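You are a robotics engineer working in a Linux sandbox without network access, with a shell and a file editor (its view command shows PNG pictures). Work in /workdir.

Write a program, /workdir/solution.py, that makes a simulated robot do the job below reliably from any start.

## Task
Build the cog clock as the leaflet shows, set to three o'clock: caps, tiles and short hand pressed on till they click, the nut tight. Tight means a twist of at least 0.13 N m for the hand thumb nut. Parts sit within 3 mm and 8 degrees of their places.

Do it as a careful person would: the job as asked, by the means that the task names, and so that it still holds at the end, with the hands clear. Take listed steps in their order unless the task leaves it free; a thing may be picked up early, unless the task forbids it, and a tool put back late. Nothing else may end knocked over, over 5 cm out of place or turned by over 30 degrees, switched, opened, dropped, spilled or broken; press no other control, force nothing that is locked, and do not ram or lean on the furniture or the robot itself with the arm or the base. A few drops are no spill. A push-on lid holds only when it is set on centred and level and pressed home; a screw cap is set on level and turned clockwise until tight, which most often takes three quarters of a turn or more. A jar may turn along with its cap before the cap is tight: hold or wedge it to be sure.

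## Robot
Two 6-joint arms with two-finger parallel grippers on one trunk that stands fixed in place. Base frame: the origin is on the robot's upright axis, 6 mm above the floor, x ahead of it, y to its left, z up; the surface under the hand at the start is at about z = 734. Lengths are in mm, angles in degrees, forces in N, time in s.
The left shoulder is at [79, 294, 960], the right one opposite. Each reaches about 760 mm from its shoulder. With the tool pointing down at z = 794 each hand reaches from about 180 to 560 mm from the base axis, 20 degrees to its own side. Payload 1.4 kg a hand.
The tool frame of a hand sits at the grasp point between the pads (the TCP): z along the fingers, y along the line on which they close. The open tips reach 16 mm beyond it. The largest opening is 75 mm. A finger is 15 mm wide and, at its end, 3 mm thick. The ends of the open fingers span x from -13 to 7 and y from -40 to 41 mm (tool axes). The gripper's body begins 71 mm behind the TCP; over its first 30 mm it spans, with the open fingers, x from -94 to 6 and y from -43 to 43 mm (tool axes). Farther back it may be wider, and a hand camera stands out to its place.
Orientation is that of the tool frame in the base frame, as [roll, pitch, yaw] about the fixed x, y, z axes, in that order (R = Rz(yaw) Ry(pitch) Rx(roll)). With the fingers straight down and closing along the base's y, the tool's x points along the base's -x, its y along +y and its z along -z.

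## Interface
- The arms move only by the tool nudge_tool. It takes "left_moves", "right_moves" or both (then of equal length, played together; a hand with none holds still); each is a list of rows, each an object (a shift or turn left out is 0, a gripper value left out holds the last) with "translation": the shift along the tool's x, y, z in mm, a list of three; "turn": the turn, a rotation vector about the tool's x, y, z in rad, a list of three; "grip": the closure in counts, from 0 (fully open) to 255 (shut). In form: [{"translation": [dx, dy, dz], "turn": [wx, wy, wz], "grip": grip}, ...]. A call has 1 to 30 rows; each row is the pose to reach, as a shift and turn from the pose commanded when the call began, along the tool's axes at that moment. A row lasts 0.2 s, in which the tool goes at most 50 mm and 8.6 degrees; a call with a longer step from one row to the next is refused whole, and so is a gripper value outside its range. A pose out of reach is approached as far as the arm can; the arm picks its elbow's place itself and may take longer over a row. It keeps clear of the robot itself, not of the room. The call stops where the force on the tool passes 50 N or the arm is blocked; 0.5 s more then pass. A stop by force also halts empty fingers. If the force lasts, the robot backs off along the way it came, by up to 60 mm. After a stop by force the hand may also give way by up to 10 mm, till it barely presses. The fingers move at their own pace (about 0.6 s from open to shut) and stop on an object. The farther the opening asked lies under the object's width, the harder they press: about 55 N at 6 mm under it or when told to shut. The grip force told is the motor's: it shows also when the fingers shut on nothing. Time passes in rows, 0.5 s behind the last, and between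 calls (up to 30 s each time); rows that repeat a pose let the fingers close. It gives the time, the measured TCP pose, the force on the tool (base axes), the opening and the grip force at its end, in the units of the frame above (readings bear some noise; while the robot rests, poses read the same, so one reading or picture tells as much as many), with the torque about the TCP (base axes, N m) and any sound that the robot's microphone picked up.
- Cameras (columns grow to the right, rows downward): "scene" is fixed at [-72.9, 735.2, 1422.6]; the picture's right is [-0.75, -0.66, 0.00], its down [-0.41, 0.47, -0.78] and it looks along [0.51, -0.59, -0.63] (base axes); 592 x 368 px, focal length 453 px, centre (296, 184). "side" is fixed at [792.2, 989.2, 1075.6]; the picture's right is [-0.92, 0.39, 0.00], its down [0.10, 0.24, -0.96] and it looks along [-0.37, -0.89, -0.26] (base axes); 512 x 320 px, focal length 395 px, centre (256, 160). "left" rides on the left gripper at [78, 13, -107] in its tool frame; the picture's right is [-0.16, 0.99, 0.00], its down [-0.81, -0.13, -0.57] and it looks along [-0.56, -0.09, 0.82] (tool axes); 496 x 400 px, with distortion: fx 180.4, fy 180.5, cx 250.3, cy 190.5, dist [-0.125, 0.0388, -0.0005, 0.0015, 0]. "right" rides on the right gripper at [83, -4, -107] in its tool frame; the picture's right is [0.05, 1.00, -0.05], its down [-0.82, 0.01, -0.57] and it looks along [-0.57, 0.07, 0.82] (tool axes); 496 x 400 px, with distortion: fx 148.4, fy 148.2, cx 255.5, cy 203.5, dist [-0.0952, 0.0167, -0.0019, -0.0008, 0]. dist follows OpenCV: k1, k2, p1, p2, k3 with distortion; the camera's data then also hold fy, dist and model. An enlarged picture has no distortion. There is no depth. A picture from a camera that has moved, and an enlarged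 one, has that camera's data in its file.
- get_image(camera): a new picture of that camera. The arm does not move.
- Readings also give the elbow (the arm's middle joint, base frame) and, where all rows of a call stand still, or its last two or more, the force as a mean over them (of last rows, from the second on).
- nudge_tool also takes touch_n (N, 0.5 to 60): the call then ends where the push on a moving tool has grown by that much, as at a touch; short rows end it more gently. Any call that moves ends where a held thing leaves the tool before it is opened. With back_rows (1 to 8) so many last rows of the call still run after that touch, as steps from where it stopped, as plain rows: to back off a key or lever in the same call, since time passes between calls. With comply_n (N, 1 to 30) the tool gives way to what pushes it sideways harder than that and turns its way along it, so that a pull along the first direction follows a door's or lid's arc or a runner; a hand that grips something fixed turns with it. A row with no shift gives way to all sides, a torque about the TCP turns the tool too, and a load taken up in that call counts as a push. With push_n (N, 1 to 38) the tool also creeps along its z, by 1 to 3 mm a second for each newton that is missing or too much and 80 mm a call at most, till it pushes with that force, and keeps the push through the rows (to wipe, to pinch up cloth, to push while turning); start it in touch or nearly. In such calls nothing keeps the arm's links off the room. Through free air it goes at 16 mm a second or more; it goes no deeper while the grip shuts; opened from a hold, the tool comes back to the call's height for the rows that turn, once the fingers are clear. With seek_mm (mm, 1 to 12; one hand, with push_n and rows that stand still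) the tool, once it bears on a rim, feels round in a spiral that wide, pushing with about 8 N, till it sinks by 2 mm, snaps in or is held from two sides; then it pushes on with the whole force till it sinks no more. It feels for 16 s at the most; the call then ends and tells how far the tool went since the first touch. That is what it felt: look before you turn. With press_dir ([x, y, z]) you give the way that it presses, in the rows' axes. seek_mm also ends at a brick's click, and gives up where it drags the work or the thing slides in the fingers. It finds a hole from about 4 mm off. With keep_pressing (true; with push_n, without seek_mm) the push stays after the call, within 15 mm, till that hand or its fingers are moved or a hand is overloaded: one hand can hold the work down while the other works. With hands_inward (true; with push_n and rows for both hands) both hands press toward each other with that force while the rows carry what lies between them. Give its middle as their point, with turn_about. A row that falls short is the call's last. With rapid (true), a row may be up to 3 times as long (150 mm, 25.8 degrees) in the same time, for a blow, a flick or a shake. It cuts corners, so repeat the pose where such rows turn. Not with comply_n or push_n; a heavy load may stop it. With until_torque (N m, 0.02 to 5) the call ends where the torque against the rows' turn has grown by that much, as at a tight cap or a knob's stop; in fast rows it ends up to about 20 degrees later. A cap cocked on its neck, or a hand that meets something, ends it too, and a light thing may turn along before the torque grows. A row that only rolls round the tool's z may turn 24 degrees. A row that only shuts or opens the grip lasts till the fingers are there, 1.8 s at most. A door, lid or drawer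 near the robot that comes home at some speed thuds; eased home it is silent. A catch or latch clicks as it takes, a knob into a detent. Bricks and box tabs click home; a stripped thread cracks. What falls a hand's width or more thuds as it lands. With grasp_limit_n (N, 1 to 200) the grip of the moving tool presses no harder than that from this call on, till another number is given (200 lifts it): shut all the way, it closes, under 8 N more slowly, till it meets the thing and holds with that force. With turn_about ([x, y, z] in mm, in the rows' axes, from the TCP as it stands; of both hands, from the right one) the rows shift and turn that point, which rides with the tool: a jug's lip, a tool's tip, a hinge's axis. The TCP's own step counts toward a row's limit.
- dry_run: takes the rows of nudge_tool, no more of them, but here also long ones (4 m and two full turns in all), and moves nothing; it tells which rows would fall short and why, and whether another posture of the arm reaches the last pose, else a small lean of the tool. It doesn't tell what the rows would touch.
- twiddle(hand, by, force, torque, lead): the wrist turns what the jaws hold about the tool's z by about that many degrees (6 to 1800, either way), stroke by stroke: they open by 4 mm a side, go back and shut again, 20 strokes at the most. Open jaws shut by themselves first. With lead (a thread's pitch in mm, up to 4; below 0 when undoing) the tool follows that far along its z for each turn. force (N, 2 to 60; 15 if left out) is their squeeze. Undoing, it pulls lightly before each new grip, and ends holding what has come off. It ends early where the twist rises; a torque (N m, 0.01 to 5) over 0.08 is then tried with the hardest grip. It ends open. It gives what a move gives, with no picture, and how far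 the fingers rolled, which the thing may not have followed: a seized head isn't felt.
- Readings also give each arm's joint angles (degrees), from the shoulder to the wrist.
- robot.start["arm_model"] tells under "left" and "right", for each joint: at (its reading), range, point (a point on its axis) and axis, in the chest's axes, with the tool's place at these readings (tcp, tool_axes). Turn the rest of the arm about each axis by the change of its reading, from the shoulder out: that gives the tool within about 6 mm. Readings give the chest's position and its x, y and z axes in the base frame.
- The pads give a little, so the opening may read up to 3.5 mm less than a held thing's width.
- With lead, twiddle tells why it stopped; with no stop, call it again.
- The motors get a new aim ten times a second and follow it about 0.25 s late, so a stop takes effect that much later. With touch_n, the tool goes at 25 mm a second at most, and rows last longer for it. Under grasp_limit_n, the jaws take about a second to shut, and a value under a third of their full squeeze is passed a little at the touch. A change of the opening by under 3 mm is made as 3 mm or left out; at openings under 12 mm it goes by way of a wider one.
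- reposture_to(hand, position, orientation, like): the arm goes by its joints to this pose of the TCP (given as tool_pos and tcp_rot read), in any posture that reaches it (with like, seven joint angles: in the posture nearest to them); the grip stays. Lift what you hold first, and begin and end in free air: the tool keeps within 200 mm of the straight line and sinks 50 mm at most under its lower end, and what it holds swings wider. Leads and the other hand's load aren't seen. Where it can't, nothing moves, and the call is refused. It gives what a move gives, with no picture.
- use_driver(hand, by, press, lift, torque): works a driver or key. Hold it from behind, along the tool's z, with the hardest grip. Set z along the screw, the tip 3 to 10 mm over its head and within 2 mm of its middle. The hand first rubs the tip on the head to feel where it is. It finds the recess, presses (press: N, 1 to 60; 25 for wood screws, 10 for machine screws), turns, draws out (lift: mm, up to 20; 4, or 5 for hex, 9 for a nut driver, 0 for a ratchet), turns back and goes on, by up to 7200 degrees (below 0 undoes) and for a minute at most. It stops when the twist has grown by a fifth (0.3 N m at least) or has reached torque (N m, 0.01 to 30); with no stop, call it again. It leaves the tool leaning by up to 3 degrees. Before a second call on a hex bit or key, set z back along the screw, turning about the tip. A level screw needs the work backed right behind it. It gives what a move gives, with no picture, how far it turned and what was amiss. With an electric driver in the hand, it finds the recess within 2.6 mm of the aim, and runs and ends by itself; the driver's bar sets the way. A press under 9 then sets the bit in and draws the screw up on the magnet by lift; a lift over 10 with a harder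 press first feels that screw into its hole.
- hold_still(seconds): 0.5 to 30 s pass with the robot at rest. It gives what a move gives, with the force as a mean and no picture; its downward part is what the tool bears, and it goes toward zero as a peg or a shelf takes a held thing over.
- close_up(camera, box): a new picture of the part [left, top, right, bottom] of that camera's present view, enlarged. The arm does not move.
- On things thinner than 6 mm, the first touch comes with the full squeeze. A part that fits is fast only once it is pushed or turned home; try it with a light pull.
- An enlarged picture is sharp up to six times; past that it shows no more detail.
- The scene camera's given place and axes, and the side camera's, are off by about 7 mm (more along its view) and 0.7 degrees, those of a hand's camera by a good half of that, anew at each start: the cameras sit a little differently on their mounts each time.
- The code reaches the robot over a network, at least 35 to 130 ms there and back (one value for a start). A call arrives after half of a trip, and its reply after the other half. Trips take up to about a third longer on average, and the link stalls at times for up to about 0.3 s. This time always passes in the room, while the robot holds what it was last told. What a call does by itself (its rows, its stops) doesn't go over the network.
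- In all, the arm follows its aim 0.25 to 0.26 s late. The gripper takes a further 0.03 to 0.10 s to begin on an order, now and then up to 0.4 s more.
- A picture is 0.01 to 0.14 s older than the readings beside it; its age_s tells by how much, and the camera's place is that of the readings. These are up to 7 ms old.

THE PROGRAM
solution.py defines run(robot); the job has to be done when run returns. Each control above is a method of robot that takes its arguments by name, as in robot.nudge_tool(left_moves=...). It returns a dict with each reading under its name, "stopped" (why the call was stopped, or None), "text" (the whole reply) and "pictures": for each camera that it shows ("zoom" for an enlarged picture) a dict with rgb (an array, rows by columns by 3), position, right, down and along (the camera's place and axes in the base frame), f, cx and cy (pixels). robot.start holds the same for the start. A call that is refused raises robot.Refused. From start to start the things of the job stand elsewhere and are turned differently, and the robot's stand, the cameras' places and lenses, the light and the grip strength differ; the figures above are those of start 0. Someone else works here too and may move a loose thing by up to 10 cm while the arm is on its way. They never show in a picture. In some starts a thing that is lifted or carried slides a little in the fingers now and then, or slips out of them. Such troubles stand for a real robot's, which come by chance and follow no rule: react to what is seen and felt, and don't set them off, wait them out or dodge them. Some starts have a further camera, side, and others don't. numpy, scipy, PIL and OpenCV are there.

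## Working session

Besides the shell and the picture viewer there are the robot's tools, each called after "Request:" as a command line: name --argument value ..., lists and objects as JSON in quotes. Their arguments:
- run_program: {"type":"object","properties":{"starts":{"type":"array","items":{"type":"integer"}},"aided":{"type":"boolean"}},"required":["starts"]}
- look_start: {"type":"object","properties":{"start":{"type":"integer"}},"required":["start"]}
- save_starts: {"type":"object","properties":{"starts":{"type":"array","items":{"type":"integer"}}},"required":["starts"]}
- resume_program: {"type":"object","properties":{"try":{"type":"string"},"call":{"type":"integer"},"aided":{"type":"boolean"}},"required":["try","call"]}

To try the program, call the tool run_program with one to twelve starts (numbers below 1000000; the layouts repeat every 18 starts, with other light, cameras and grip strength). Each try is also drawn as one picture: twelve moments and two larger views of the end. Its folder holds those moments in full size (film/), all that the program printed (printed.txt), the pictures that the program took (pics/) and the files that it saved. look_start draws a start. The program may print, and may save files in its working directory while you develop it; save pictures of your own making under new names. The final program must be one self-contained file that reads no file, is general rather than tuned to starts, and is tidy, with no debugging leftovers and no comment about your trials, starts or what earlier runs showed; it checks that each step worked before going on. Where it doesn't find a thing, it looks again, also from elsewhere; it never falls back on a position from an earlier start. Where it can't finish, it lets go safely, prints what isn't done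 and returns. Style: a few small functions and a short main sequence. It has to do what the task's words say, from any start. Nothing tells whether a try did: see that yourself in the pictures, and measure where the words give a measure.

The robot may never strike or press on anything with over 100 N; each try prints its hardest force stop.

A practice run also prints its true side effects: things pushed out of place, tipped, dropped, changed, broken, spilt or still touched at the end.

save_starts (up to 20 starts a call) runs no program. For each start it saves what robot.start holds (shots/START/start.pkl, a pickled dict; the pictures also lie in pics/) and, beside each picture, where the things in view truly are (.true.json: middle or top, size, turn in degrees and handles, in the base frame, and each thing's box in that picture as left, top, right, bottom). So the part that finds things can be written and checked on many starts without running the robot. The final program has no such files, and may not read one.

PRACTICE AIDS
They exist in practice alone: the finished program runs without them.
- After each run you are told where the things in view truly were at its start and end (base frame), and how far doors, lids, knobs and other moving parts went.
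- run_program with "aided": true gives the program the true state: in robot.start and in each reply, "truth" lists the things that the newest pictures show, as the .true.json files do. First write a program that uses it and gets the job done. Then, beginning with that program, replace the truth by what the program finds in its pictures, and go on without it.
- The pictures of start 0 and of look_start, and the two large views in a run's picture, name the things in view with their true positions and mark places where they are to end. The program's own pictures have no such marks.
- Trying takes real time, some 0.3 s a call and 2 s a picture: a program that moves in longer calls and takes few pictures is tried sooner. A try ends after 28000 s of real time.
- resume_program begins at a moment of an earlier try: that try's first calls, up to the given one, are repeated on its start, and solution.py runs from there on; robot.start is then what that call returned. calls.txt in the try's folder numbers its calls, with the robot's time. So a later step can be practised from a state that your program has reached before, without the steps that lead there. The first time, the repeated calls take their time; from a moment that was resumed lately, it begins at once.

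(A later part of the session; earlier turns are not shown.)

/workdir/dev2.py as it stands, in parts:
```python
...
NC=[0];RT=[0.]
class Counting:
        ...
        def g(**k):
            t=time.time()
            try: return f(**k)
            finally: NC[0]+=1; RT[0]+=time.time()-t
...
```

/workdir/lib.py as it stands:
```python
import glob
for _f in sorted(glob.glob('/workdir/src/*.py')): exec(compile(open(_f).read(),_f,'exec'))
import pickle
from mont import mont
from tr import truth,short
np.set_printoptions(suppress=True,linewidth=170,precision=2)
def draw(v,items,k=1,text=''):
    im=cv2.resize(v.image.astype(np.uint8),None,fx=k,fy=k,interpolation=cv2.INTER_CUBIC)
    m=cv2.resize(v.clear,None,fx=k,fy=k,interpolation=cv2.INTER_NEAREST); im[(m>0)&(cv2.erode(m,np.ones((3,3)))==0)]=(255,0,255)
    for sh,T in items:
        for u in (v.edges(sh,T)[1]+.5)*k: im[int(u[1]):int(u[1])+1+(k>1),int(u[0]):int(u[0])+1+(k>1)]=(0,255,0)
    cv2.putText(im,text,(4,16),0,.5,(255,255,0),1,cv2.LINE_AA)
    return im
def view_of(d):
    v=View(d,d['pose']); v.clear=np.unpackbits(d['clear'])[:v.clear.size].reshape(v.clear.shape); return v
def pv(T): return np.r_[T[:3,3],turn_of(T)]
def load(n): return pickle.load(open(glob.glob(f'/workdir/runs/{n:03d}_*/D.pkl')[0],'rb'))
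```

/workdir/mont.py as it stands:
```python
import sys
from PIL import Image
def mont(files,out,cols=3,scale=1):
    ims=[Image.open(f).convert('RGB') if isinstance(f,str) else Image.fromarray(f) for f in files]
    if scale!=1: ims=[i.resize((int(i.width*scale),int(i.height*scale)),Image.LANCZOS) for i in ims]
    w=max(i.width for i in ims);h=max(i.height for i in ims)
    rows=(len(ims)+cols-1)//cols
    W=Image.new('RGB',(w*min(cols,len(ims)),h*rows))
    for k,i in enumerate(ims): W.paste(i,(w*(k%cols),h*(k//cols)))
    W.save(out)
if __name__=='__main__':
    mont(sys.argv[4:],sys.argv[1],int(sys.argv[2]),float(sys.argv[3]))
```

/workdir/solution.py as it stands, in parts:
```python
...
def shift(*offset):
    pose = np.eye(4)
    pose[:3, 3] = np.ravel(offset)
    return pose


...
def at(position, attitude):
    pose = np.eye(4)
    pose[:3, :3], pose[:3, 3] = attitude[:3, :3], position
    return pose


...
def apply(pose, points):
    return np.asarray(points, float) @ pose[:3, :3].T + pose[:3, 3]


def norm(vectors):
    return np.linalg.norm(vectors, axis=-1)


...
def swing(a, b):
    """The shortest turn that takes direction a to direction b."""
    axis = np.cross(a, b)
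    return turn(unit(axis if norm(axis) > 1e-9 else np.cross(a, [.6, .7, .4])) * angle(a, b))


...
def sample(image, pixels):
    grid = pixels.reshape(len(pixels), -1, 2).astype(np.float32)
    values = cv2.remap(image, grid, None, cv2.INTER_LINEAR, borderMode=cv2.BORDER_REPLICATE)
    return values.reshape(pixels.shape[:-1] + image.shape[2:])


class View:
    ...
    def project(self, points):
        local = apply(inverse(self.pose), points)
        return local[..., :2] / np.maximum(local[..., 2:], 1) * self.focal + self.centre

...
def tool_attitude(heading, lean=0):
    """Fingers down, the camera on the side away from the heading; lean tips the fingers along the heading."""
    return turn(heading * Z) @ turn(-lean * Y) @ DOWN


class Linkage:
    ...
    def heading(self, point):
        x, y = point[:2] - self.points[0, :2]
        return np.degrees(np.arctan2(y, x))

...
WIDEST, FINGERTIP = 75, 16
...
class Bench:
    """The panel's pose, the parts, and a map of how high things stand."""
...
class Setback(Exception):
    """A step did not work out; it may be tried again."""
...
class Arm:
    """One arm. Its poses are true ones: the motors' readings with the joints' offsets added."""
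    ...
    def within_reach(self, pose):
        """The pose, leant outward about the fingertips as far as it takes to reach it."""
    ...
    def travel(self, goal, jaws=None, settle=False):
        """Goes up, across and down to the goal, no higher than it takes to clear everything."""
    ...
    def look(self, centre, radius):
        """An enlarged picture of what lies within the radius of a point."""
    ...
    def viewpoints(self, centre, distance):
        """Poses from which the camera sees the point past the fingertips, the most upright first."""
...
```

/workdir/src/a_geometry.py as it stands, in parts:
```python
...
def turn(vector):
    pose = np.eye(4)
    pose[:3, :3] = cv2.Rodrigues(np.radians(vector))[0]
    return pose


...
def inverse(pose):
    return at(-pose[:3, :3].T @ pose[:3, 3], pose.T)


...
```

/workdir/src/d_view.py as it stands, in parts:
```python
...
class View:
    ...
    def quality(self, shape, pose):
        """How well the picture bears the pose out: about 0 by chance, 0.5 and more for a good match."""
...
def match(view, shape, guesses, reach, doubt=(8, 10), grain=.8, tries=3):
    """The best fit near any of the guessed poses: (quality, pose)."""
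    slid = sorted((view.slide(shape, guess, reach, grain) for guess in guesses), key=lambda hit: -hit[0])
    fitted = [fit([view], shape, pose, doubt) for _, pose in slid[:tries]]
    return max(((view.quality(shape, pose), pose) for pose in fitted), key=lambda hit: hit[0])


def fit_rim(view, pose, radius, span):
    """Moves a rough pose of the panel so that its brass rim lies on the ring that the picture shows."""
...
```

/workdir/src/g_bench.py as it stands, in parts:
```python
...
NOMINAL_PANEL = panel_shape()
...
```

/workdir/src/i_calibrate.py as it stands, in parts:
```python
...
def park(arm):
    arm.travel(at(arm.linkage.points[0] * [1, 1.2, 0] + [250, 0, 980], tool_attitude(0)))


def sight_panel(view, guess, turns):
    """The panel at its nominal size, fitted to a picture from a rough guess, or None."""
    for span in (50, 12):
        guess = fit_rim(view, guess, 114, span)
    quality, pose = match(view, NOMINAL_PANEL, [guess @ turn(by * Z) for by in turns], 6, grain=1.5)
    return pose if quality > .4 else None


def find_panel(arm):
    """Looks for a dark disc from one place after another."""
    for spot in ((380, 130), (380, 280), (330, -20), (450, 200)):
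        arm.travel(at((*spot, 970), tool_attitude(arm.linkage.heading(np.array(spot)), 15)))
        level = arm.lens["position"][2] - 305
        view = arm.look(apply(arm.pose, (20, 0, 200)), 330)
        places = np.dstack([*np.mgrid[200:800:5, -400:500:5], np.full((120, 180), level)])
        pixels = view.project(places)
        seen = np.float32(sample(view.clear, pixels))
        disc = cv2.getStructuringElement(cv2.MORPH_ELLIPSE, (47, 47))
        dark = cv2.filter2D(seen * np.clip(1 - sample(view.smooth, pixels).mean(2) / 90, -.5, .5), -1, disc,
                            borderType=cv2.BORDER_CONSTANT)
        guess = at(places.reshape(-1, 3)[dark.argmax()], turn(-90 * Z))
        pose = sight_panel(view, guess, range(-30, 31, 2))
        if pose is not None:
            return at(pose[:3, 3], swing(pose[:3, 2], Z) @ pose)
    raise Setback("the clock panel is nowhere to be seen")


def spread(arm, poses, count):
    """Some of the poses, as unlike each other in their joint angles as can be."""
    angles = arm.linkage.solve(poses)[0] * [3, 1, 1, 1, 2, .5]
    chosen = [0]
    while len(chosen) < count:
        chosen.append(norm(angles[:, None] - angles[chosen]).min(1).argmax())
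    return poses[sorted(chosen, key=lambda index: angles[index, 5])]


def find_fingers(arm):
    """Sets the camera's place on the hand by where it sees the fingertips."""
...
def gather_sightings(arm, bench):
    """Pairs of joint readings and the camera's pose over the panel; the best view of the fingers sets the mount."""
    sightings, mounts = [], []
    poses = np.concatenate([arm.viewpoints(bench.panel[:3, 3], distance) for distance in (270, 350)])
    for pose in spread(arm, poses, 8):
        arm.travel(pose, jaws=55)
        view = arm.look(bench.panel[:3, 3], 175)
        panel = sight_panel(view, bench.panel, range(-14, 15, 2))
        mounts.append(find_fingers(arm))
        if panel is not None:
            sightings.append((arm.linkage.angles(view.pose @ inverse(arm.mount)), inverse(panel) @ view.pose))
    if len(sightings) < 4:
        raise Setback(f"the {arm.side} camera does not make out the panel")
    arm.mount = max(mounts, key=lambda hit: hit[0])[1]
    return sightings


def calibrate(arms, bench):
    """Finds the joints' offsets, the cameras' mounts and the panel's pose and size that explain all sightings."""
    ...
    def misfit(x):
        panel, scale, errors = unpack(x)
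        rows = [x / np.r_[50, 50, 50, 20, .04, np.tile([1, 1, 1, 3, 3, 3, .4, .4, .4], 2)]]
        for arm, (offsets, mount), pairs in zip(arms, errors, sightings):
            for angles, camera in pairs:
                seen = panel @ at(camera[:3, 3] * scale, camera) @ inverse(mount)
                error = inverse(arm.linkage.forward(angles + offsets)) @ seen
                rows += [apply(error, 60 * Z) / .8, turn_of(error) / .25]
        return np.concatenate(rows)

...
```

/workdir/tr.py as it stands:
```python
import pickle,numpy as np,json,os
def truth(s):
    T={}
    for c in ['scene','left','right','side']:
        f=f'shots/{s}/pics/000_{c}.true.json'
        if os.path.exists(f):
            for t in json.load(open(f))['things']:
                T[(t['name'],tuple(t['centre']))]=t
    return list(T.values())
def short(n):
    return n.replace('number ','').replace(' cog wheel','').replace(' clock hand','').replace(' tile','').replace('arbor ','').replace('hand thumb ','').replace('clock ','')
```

Request:
run_program --starts '[0,1,2,3]'

```text
start 0: the program ran to its end; ended at 79 s after 57 calls; force stops 0; side effects: none; picture: runs/010_start0/film.png
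truly, at the start (base frame, mm): copper cog wheel middle [356.0, 362.0, 751.0], turned 98.0 degrees; silver cog wheel middle [398.0, 511.0, 751.0], turned 24.0 degrees; teal cog wheel middle [601.0, 396.0, 751.0], turned 64.0 degrees; gold cog wheel middle [353.0, 183.0, 751.0], turned -18.0 degrees; red cog wheel middle [336.0, 463.0, 751.0], turned 99.0 degrees; blue cog wheel middle [609.0, 528.0, 751.0], turned -113.0 degrees; long clock hand middle [700.0, 146.0, 738.0], turned -111.0 degrees; arbor cap middle [373.0, -29.0, 751.0], turned -169.0 degrees; arbor cap middle [450.0, -207.0, 751.0], turned -81.0 degrees; number twelve tile middle [516.0, 4.0, 750.0], turned -74.0 degrees; number three tile middle [380.0, -74.0, 750.0], turned 6.0 degrees; number six tile middle [343.0, 64.0, 739.0], turned -86.0 degrees; number nine tile middle [533.0, -199.0, 750.0], turned 155.0 degrees; short clock hand middle [415.0, -123.0, 750.0], turned 162.0 degrees; hand thumb nut middle [531.0, -45.0, 750.0], turned -170.0 degrees; clock panel middle [515.0, 174.0, 791.0], turned -87.0 degrees
truly, at the end (base frame, mm): copper cog wheel middle [356.0, 362.0, 751.0], turned 98.0 degrees; silver cog wheel middle [398.0, 511.0, 751.0], turned 24.0 degrees; teal cog wheel middle [601.0, 396.0, 751.0], turned 64.0 degrees; gold cog wheel middle [353.0, 183.0, 751.0], turned -18.0 degrees; red cog wheel middle [336.0, 463.0, 751.0], turned 99.0 degrees; blue cog wheel middle [609.0, 528.0, 751.0], turned -113.0 degrees; long clock hand middle [700.0, 146.0, 738.0], turned -111.0 degrees; arbor cap middle [373.0, -29.0, 751.0], turned -169.0 degrees; arbor cap middle [450.0, -207.0, 751.0], turned -81.0 degrees; number twelve tile middle [516.0, 4.0, 750.0], turned -74.0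 degrees; number three tile middle [380.0, -74.0, 750.0], turned 6.0 degrees; number six tile middle [343.0, 64.0, 739.0], turned -86.0 degrees; number nine tile middle [533.0, -199.0, 750.0], turned 155.0 degrees; short clock hand middle [415.0, -123.0, 750.0], turned 162.0 degrees; clock panel middle [515.0, 174.0, 791.0], turned -87.0 degrees; clock board middle [501.0, 173.0, 740.0], turned -87.0 degrees
  fing 0.61 [-7.74 -0.73  8.79 -0.15 -0.01  0.24]
  fing 0.61 [-7.75 -0.73  8.78 -0.13 -0.02  0.24]
  fing 0.59 [-7.75 -0.74  8.78 -0.13 -0.02  0.24]
  fing 0.58 [-7.77 -0.73  8.83 -0.14 -0.03  0.24]
  fing 0.60 [-7.69 -0.75  8.66 -0.15 -0.07  0.24]
  fing 0.63 [-7.77 -0.73  8.85 -0.15 -0.01  0.24]
  fing 0.60 [-7.77 -0.74  8.85 -0.17 -0.    0.22]
  fing 0.62 [-7.77 -0.74  8.86 -0.15 -0.02  0.22]
  fing 0.58 [ 2.36 -2.48 -0.55  0.26 -0.03 -0.3 ]
  fing 0.56 [ 2.3  -2.39 -0.7   0.41  0.04 -0.13]
  fing 0.66 [ 2.31 -2.5  -0.45  0.27  0.02 -0.32]
  fing 0.66 [ 2.35 -2.49 -0.48  0.26  0.03 -0.29]
  fing 0.62 [ 2.38 -2.47 -0.64  0.27 -0.   -0.19]
  fing 0.67 [ 2.34 -2.49 -0.43  0.29  0.04 -0.27]
  fing 0.59 [ 2.36 -2.48 -0.47  0.31  0.01 -0.22]
  fing 0.63 [ 2.31 -2.49 -0.38  0.29  0.01 -0.25]
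[503.33 168.73 778.88   0.    -0.   -86.89] 1.133132379430151 78.7
[ 0.68  0.12  1.13 -2.34  0.63 -2.9 ] [-7.76 -0.69  8.86 -0.33  0.02  0.13]
[ 0.41  1.82 -1.6   0.24  1.33 -4.39] [ 2.34 -2.49 -0.43  0.26 -0.01 -0.36]
calls 57 real 65 s, in calls 58

start 1: the program ran to its end; ended at 83 s after 57 calls; force stops 0; side effects: none; picture: runs/010_start1/film.png
truly, at the start (base frame, mm): copper cog wheel middle [555.0, 480.0, 750.0], turned 67.0 degrees; silver cog wheel middle [358.0, 378.0, 750.0], turned -29.0 degrees; teal cog wheel middle [702.0, 428.0, 740.0], turned 158.0 degrees; gold cog wheel middle [320.0, 505.0, 750.0], turned 158.0 degrees; red cog wheel middle [417.0, 476.0, 750.0], turned 46.0 degrees; blue cog wheel middle [483.0, 378.0, 750.0], turned 83.0 degrees; long clock hand middle [632.0, 18.0, 749.0], turned -45.0 degrees; arbor cap middle [471.0, 7.0, 750.0], turned -25.0 degrees; arbor cap middle [601.0, -196.0, 750.0], turned -141.0 degrees; arbor cap middle [477.0, -93.0, 750.0], turned 132.0 degrees; number twelve tile middle [404.0, -194.0, 749.0], turned -70.0 degrees; number three tile middle [371.0, -112.0, 749.0], turned -18.0 degrees; number six tile middle [526.0, -6.0, 749.0], turned 125.0 degrees; number nine tile middle [490.0, -159.0, 749.0], turned 141.0 degrees; short clock hand middle [336.0, -33.0, 738.0], turned -87.0 degrees; hand thumb nut middle [347.0, 122.0, 749.0], turned 161.0 degrees
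truly, at the end (base frame, mm): copper cog wheel middle [555.0, 480.0, 750.0], turned 67.0 degrees; silver cog wheel middle [358.0, 378.0, 750.0], turned -29.0 degrees; teal cog wheel middle [702.0, 428.0, 740.0], turned 158.0 degrees; gold cog wheel middle [320.0, 505.0, 750.0], turned 158.0 degrees; red cog wheel middle [417.0, 476.0, 750.0], turned 46.0 degrees; blue cog wheel middle [483.0, 378.0, 750.0], turned 83.0 degrees; long clock hand middle [632.0, 18.0, 749.0], turned -45.0 degrees; arbor cap middle [471.0, 7.0, 750.0], turned -25.0 degrees; arbor cap middle [601.0, -196.0, 750.0], turned -141.0 degrees; arbor cap middle [477.0, -93.0, 750.0], turned 132.0 degrees; number twelve tile middle [404.0, -194.0, 749.0], turned -70.0 degrees; number three tile middle [371.0, -112.0, 749.0], turned -18.0 degrees; number six tile middle [526.0, -6.0, 749.0], turned 125.0 degrees; number nine tile middle [490.0, -159.0, 749.0], turned 141.0 degrees; short clock hand middle [336.0, -33.0, 738.0], turned -87.0 degrees; hand thumb nut middle [347.0, 122.0, 749.0], turned 161.0 degrees
  fing 0.68 [ 1.49 -3.47  2.18 -0.03 -0.1  -0.02]
  fing 0.68 [ 1.49 -3.46  2.17 -0.02 -0.09 -0.02]
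  fing 0.67 [ 1.49 -3.49  2.11 -0.02 -0.07 -0.04]
  fing 0.67 [ 1.48 -3.47  2.21 -0.01 -0.1  -0.02]
  fing 0.53 [ 1.55 -3.45  2.12  0.02 -0.15 -0.01]
  fing 0.68 [ 1.48 -3.47  2.16 -0.03 -0.1  -0.02]
  fing 0.66 [ 1.48 -3.48  2.13 -0.05 -0.09 -0.03]
  fing 0.67 [ 1.48 -3.47  2.17 -0.04 -0.1  -0.03]
  fing 0.56 [-1.2   0.26 -0.63 -0.07  0.02 -0.11]
  fing 0.63 [-1.1   0.21 -0.67 -0.24 -0.07 -0.09]
  fing 0.65 [-1.12  0.21 -0.57 -0.25 -0.08 -0.11]
  fing 0.68 [-1.11  0.21 -0.61 -0.25 -0.09 -0.12]
  fing 0.67 [-1.11  0.21 -0.6  -0.26 -0.1  -0.12]
  fing 0.60 [-1.04  0.25 -0.78 -0.25 -0.05 -0.07]
  fing 0.62 [-1.11  0.21 -0.64 -0.2  -0.07 -0.11]
  fing 0.65 [-1.12  0.22 -0.56 -0.22 -0.08 -0.1 ]
[478.98 173.05 795.54  -0.    -0.   -83.33] 1.0608535785987452 82.8
[-1.35 -2.42 -0.34  2.9  -1.25  4.29] [ 1.5  -3.46  2.18 -0.05 -0.09  0.09]
[ 0.52  0.74 -2.63  2.06 -1.18 -1.4 ] [-1.1   0.21 -0.61 -0.29 -0.05 -0.3 ]
calls 57 real 69 s, in calls 62

start 2: the program ran to its end; ended at 19 s after 13 calls; force stops 0; side effects: none; picture: runs/010_start2/film.png
truly, at the start (base frame, mm): copper cog wheel middle [353.0, 133.0, 746.0], turned -133.0 degrees; silver cog wheel middle [484.0, 184.0, 748.0], turned -42.0 degrees; teal cog wheel middle [669.0, 233.0, 748.0], turned 143.0 degrees; gold cog wheel middle [404.0, 323.0, 748.0], turned 48.0 degrees; red cog wheel middle [503.0, 276.0, 748.0], turned -160.0 degrees; blue cog wheel middle [581.0, 226.0, 748.0], turned -72.0 degrees; long clock hand middle [677.0, -288.0, 746.0], turned -104.0 degrees; arbor cap middle [449.0, -298.0, 747.0], turned 0.0 degrees; arbor cap middle [381.0, -110.0, 747.0], turned 69.0 degrees; number twelve tile middle [398.0, -287.0, 747.0], turned 51.0 degrees; number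 three tile middle [556.0, -414.0, 736.0], turned 116.0 degrees; number six tile middle [387.0, -161.0, 747.0], turned -32.0 degrees; number nine tile middle [385.0, -39.0, 747.0], turned 145.0 degrees; short clock hand middle [513.0, -244.0, 746.0], turned 91.0 degrees; hand thumb nut middle [508.0, -309.0, 747.0], turned 172.0 degrees; clock panel middle [545.0, -24.0, 787.0], turned -86.0 degrees
truly, at the end (base frame, mm): copper cog wheel middle [353.0, 133.0, 746.0], turned -133.0 degrees; silver cog wheel middle [484.0, 184.0, 748.0], turned -42.0 degrees; teal cog wheel middle [669.0, 233.0, 748.0], turned 143.0 degrees; gold cog wheel middle [404.0, 323.0, 748.0], turned 48.0 degrees; red cog wheel middle [503.0, 276.0, 748.0], turned -160.0 degrees; blue cog wheel middle [581.0, 226.0, 748.0], turned -72.0 degrees; long clock hand middle [677.0, -288.0, 746.0], turned -104.0 degrees; arbor cap middle [449.0, -298.0, 747.0], turned 0.0 degrees; arbor cap middle [565.0, -368.0, 747.0], turned -88.0 degrees; arbor cap middle [381.0, -110.0, 747.0], turned 69.0 degrees; number twelve tile middle [398.0, -287.0, 747.0], turned 51.0 degrees; number three tile middle [556.0, -414.0, 736.0], turned 116.0 degrees; number six tile middle [387.0, -161.0, 747.0], turned -32.0 degrees; number nine tile middle [385.0, -39.0, 747.0], turned 145.0 degrees; short clock hand middle [513.0, -244.0, 746.0], turned 91.0 degrees; hand thumb nut middle [508.0, -309.0, 747.0], turned 172.0 degrees
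Traceback (most recent call last):
  File "solution.py", line 874, in run
    try: main(Counting(robot))
         ~~~~^^^^^^^^^^^^^^^^^
  File "solution.py", line 883, in main
    calibrate(arms,bench)
    ~~~~~~~~~^^^^^^^^^^^^
  File "solution.py", line 822, in calibrate
    bench.panel, sightings = find_panel(arms[0]), []
                             ~~~~~~~~~~^^^^^^^^^
  File "solution.py", line 781, in find_panel
    raise Setback("the clock panel is nowhere to be seen")
<run_path>.Setback: the clock panel is nowhere to be seen

calls 13 real 14 s, in calls 13

start 3: the program ran to its end; ended at 86 s after 59 calls; force stops 0; side effects: none; picture: runs/010_start3/film.png
truly, at the start (base frame, mm): copper cog wheel middle [438.0, 325.0, 754.0], turned 136.0 degrees; silver cog wheel middle [294.0, 285.0, 754.0], turned -150.0 degrees; teal cog wheel middle [603.0, 313.0, 751.0], turned 140.0 degrees; gold cog wheel middle [349.0, 363.0, 754.0], turned -172.0 degrees; red cog wheel middle [279.0, 415.0, 754.0], turned 87.0 degrees; blue cog wheel middle [505.0, 454.0, 754.0], turned -122.0 degrees; long clock hand middle [625.0, 91.0, 742.0], turned -78.0 degrees; arbor cap middle [300.0, -101.0, 754.0], turned 22.0 degrees; arbor cap middle [276.0, 79.0, 743.0], turned 24.0 degrees; arbor cap middle [322.0, -165.0, 754.0], turned 63.0 degrees; number twelve tile middle [439.0, -250.0, 748.0], turned 118.0 degrees; number three tile middle [326.0, -215.0, 753.0], turned 33.0 degrees; number six tile middle [310.0, -69.0, 753.0], turned 83.0 degrees; number nine tile middle [272.0, 28.0, 743.0], turned 11.0 degrees; short clock hand middle [411.0, -69.0, 753.0], turned -102.0 degrees; hand thumb nut middle [467.0, -136.0, 753.0], turned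 -20.0 degrees
truly, at the end (base frame, mm): copper cog wheel middle [438.0, 325.0, 754.0], turned 136.0 degrees; silver cog wheel middle [294.0, 285.0, 754.0], turned -150.0 degrees; teal cog wheel middle [603.0, 313.0, 751.0], turned 140.0 degrees; gold cog wheel middle [349.0, 363.0, 754.0], turned -172.0 degrees; red cog wheel middle [279.0, 415.0, 754.0], turned 87.0 degrees; blue cog wheel middle [505.0, 454.0, 754.0], turned -122.0 degrees; long clock hand middle [625.0, 91.0, 742.0], turned -78.0 degrees; arbor cap middle [300.0, -101.0, 754.0], turned 22.0 degrees; arbor cap middle [276.0, 79.0, 743.0], turned 24.0 degrees; arbor cap middle [322.0, -165.0, 754.0], turned 63.0 degrees; number twelve tile middle [439.0, -250.0, 748.0], turned 118.0 degrees; number three tile middle [326.0, -215.0, 753.0], turned 33.0 degrees; number six tile middle [310.0, -69.0, 753.0], turned 83.0 degrees; number nine tile middle [272.0, 28.0, 743.0], turned 11.0 degrees; short clock hand middle [411.0, -69.0, 753.0], turned -102.0 degrees; hand thumb nut middle [467.0, -136.0, 753.0], turned -20.0 degrees
  fing 0.64 [ 4.15 -1.69 -3.87 -0.02  0.06  0.22]
  fing 0.65 [ 4.12 -1.69 -3.89 -0.01  0.04  0.22]
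  fing 0.67 [ 4.11 -1.69 -3.84 -0.01  0.05  0.22]
  fing 0.64 [ 4.1  -1.69 -3.84 -0.01  0.03  0.22]
  fing 0.64 [ 4.12 -1.7  -3.83 -0.02  0.03  0.23]
  fing 0.62 [ 4.13 -1.7  -3.88  0.02  0.02  0.21]
  fing 0.65 [ 4.11 -1.7  -3.86 -0.01  0.04  0.22]
  fing 0.61 [ 4.13 -1.7  -3.82 -0.05  0.    0.24]
  fing 0.60 [-6.41  0.8   6.65 -0.09 -0.04 -0.04]
  fing 0.60 [-6.33  0.75  6.53 -0.08 -0.02 -0.07]
  fing 0.62 [-6.37  0.78  6.65 -0.14 -0.03 -0.04]
  fing 0.61 [-6.43  0.81  6.76 -0.17 -0.08 -0.07]
  fing 0.63 [-6.41  0.8   6.71 -0.15 -0.06 -0.05]
  fing 0.60 [-6.42  0.8   6.66 -0.15 -0.08 -0.06]
  fing 0.65 [-6.42  0.8   6.73 -0.13 -0.07 -0.04]
  fing 0.64 [-6.43  0.8   6.73 -0.12 -0.08 -0.04]
[447.52 128.38 781.85   0.    -0.   -87.54] 1.0661137604430828 86.4
[ 0.49 -0.75  1.41 -2.09  2.36  3.34] [ 4.08 -1.7  -3.87 -0.05  0.37  0.15]
[ 0.6   0.64  0.01 -2.44  0.88 -0.65] [-6.39  0.9   6.75 -0.16  0.11 -0.91]
calls 59 real 70 s, in calls 62
```

```bash
cd /workdir && sed -i "s|def load(n): .*|def load(n,s='*'): return pickle.load(open(glob.glob(f'/workdir/runs/{n:03d}_start{s}/D.pkl')[0],'rb'))|" lib.py && cat > an3.py <<'EOF'
from lib import *
D=load(10,0); ims=[]
for d in D:
    if d['radius']==175:
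        v=view_of(d); p=sight_panel(v,d['panel'],range(-14,15,2))
        print(d['side'],None if p is None else (pv(p),round(v.quality(NOMINAL_PANEL,p),2)), pv(d['pose']@inverse(d['tool']))[:0], pv(inverse(d['tool'])@d['pose']))
        if len(ims)<4: ims.append(draw(v,[(NOMINAL_PANEL,p if p is not None else d['panel'])]))
D=load(10,2)
for d in D[:4]: ims.append(draw(view_of(d),[]))
mont(ims,'v/a.png',4,.8)
EOF
python3 an3.py
```

```text
left (array([501.72, 182.54, 766.25,  -3.81,   0.88, -84.74]), np.float64(0.45)) [] [  78.38   14.8  -105.87  -25.47  -30.06   95.93]
left (array([498.69, 184.96, 768.35,  -2.83,   0.53, -84.12]), np.float64(0.5)) [] [  78.11   14.27 -105.97  -25.49  -29.89   95.95]
left (array([498.57, 184.78, 769.58,  -2.53,  -0.96, -84.55]), np.float64(0.46)) [] [  78.08   14.29 -105.84  -25.58  -29.93   95.93]
left (array([492.3 , 173.81, 776.63,  -1.97,   0.85, -83.49]), np.float64(0.52)) [] [  78.28   13.96 -105.77  -25.67  -29.89   95.9 ]
left None [] [  78.01   14.13 -105.73  -25.53  -30.03   95.89]
left None [] [  77.99   14.25 -105.74  -25.58  -29.99   95.93]
left (array([501.33, 167.44, 781.03,  -3.34,   1.06, -84.05]), np.float64(0.5)) [] [  78.07   14.15 -106.08  -25.58  -30.03   95.91]
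left None [] [  78.24   14.06 -105.76  -25.56  -30.07   95.89]
right (array([496.32, 172.71, 768.5 ,  -1.63,   4.16, -89.66]), np.float64(0.48)) [] [  84.33   -4.84 -107.79  -29.77  -24.47   85.18]
right (array([501.74, 171.62, 764.43,  -0.07,   5.41, -88.92]), np.float64(0.41)) [] [  84.29   -4.8  -107.72  -29.82  -24.44   85.19]
right (array([501.4 , 167.76, 761.68,   1.27,   4.59, -90.29]), np.float64(0.5)) [] [  84.26   -5.07 -108.23  -29.81  -24.47   85.25]
right (array([499.19, 182.18, 774.  ,   0.28,   4.58, -90.04]), np.float64(0.45)) [] [  84.34   -4.87 -107.74  -29.92  -24.45   85.25]
right (array([511.06, 180.73, 782.25,  -0.84,   4.07, -90.13]), np.float64(0.5)) [] [  84.19   -4.82 -108.07  -29.98  -24.25   85.24]
right None [] [  84.6    -4.23 -107.72  -29.99  -24.36   85.16]
right None [] [  84.17   -4.91 -107.89  -29.99  -24.34   85.22]
right (array([511.92, 176.28, 778.67,   2.37,   4.59, -89.46]), np.float64(0.41)) [] [  84.07   -4.74 -107.74  -29.95  -24.37   85.34]
```

View /workdir/v/a.png

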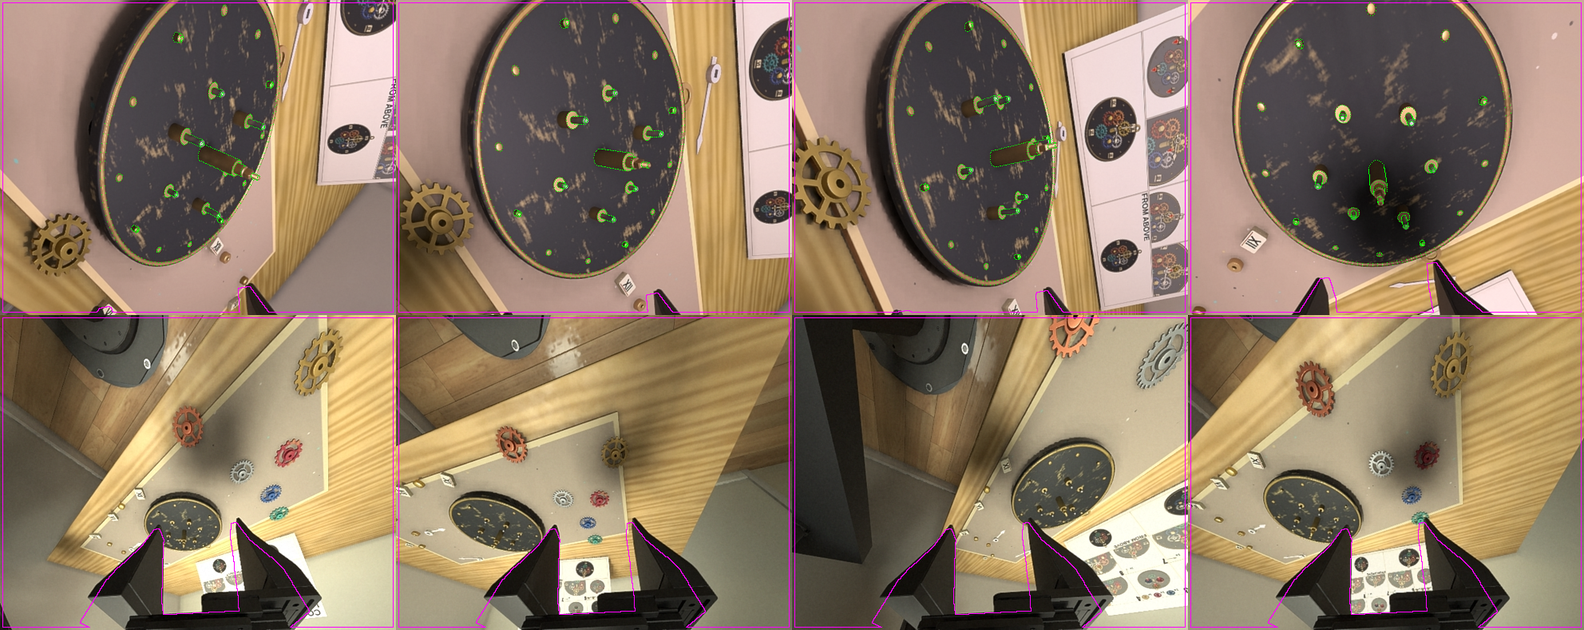

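```bash
cd /workdir && cat > an3.py <<'EOF'
from lib import *
ims=[]
for st in (0,1,3):
  D=load(10,st)
  for d in D:
    if d['radius']==175:
        v=view_of(d); g=d['panel']
        for span in (50,12): g=fit_rim(v,g,114,span)
        q,p=match(v,NOMINAL_PANEL,[g@turn(by*Z) for by in range(-14,15,2)],6,grain=1.5)
        print('%.2f'%q,end=' ')
        if q<.42 and len(ims)<8: ims.append(draw(v,[(NOMINAL_PANEL,p)],text='%d %.2f'%(st,q)))
  print()
mont(ims,'v/a.png',4,.8)
EOF
python3 an3.py
```

```text
0.45 0.50 0.46 0.52 0.39 0.38 0.50 0.39 0.48 0.41 0.50 0.45 0.50 0.38 0.38 0.41 
0.41 0.49 0.54 0.42 0.53 0.42 0.51 0.40 0.46 0.53 0.36 0.35 0.44 0.50 0.38 0.47 
0.43 0.50 0.42 0.52 0.43 0.40 0.52 0.40 0.45 0.33 0.49 0.43 0.36 0.48 0.42 0.35 
```

View /workdir/v/a.png

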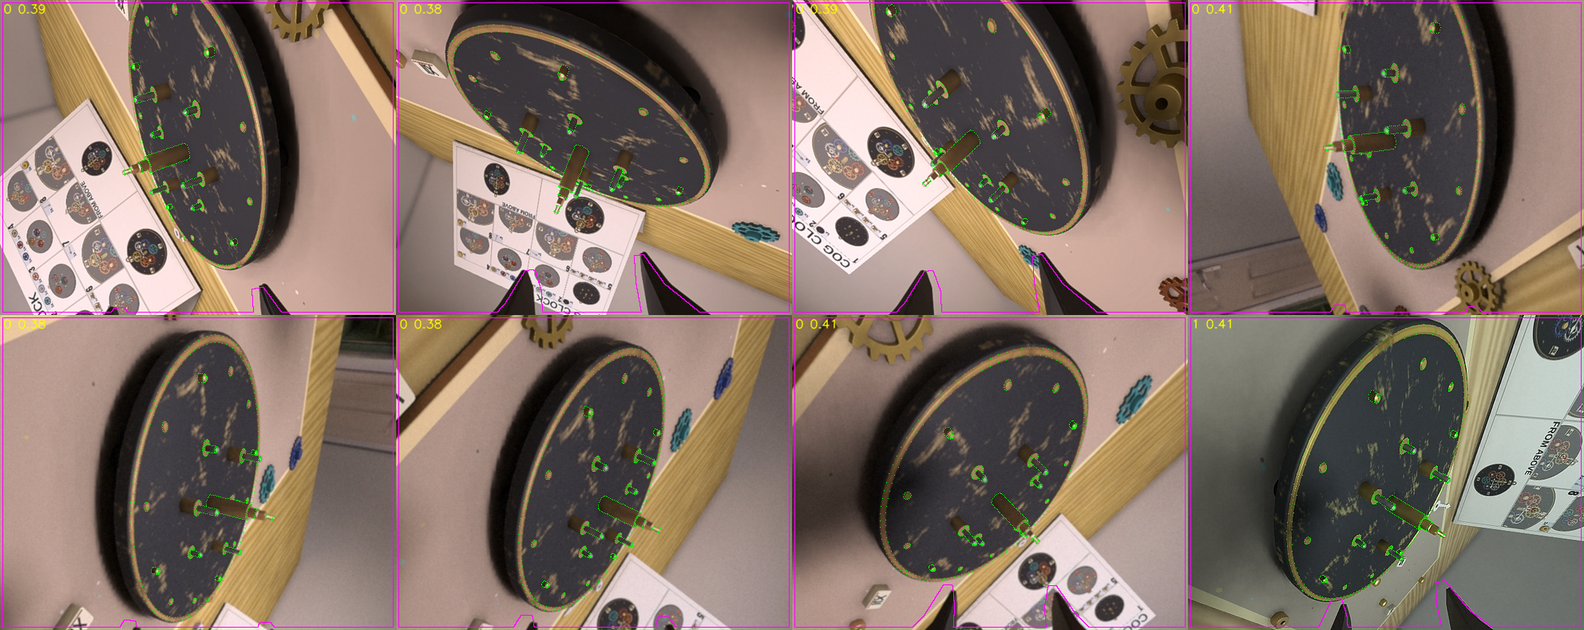

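```bash
cd /workdir && python3 - <<'EOF'
s=open('/workdir/src/i_calibrate.py').read()
a=s.index('def find_panel'); b=s.index('def spread')
s=s[:a]+'''def darkest_disc(view, level):
    places = np.dstack([*np.mgrid[150:800:5, -400:500:5], np.full((130, 180), level)])
    pixels = view.project(places)
    seen, light = np.float32(sample(view.clear, pixels)), np.log(sample(view.smooth, pixels).mean(2) + 30)
    radius = norm(np.dstack(np.mgrid[-170:171:5, -170:171:5]))
    inside, around = (cv2.filter2D(seen * light, -1, zone) / (cv2.filter2D(seen, -1, zone) + 1)
                      for zone in np.float32([radius < 105, abs(radius - 150) < 15]))
    return places.reshape(-1, 3)[(seen * (places[..., 0] > 330) * (around - inside)).argmax()]


def find_panel(arm):
    """Looks for a dark disc from one place after another."""
    for spot in np.array([(400, 100), (380, 260), (340, -30), (450, 180)]):
        arm.travel(at((*spot, 970), tool_attitude(arm.linkage.heading(spot), 15)))
        centre = darkest_disc(arm.look(apply(arm.pose, (0, 0, 200)), 300), 777)
        pose = sight_panel(arm.look(centre, 190), at(centre, turn(-90 * Z)), range(-30, 31, 2))
        if pose is not None:
            return at(pose[:3, 3], swing(pose[:3, 2], Z) @ pose)
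    raise Setback("the clock panel is nowhere to be seen")


'''+s[b:]
s=s.replace("quality > .4 else","quality > .35 else")
s=s.replace("distance) for distance in (270, 350)])","distance)[:50] for distance in (250, 350)])")
s=s.replace("        mounts.append(find_fingers(arm))\n","        if len(mounts) < 3:\n            mounts.append(find_fingers(arm))\n")
s=s.replace("apply(error, 60 * Z) / .8","error[:3, 3] / .8")
open('/workdir/src/i_calibrate.py','w').write(s)
EOF
cat > t5.py <<'EOF'
def state(arms,bench): return dict(panel=bench.panel,scale=bench.scale,arms=[(a.offsets,a.mount,a.bracket,a.order,a.jaws) for a in arms],parts=[(p.pose,p.done) for p in bench.parts],n=NC[0])
def grip(part,phi,lean,gap=.8):
    s,c=np.sin(np.radians(lean)),np.cos(np.radians(lean)); x=np.clip(lean/8-1,-6,4)
    return shift(0,0,part.collar+gap+max((5-x)*s,(-8-x)*s))@tool_attitude(phi,lean)@shift(-x,0,-FINGERTIP)
def main(robot):
    bench=Bench(); arms=[Arm(robot,s,bench) for s in ('left','right')]
    calibrate(arms,bench)
    print(pv(bench.panel),bench.scale,arms[1].reply['time'])
    for a in arms: print(a.offsets,pv(a.mount@inverse(a.bracket)))
    pickle.dump(state(arms,bench),open('S.pkl','wb'))
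    for arm,xs in zip(arms,((-330,-170,0),(170,330))):
        for i,x in enumerate(xs):
            for y in (-130,110)[::(-1)**i]:
                c=apply(bench.panel,(x,y*(1.4 if x==0 else 1),-28)); P=arm.viewpoints(c,290)
                if not len(P): print('no view',x,y); continue
                arm.travel(P[0],jaws=0); TAG[0]='wide'; arm.look(c,230)
                TAG[0]='tile'
                R=(arm.pose@arm.mount)[:3,:3]
                for u,w in itertools.product((-1,1),(-1,1)): arm.look(c+R@[u*85,w*68,0],115)
        park(arm)
    TAG[0]='leaflet'; arm=arms[0]; arm.travel(arm.within_reach(at(apply(bench.panel,(0,-60,130)),tool_attitude(0,70)))); arm.look(apply(bench.panel,(0,300,110)),260)
EOF
cat src/*.py dev2.py t5.py > solution.py
```

```text
(no output)
```

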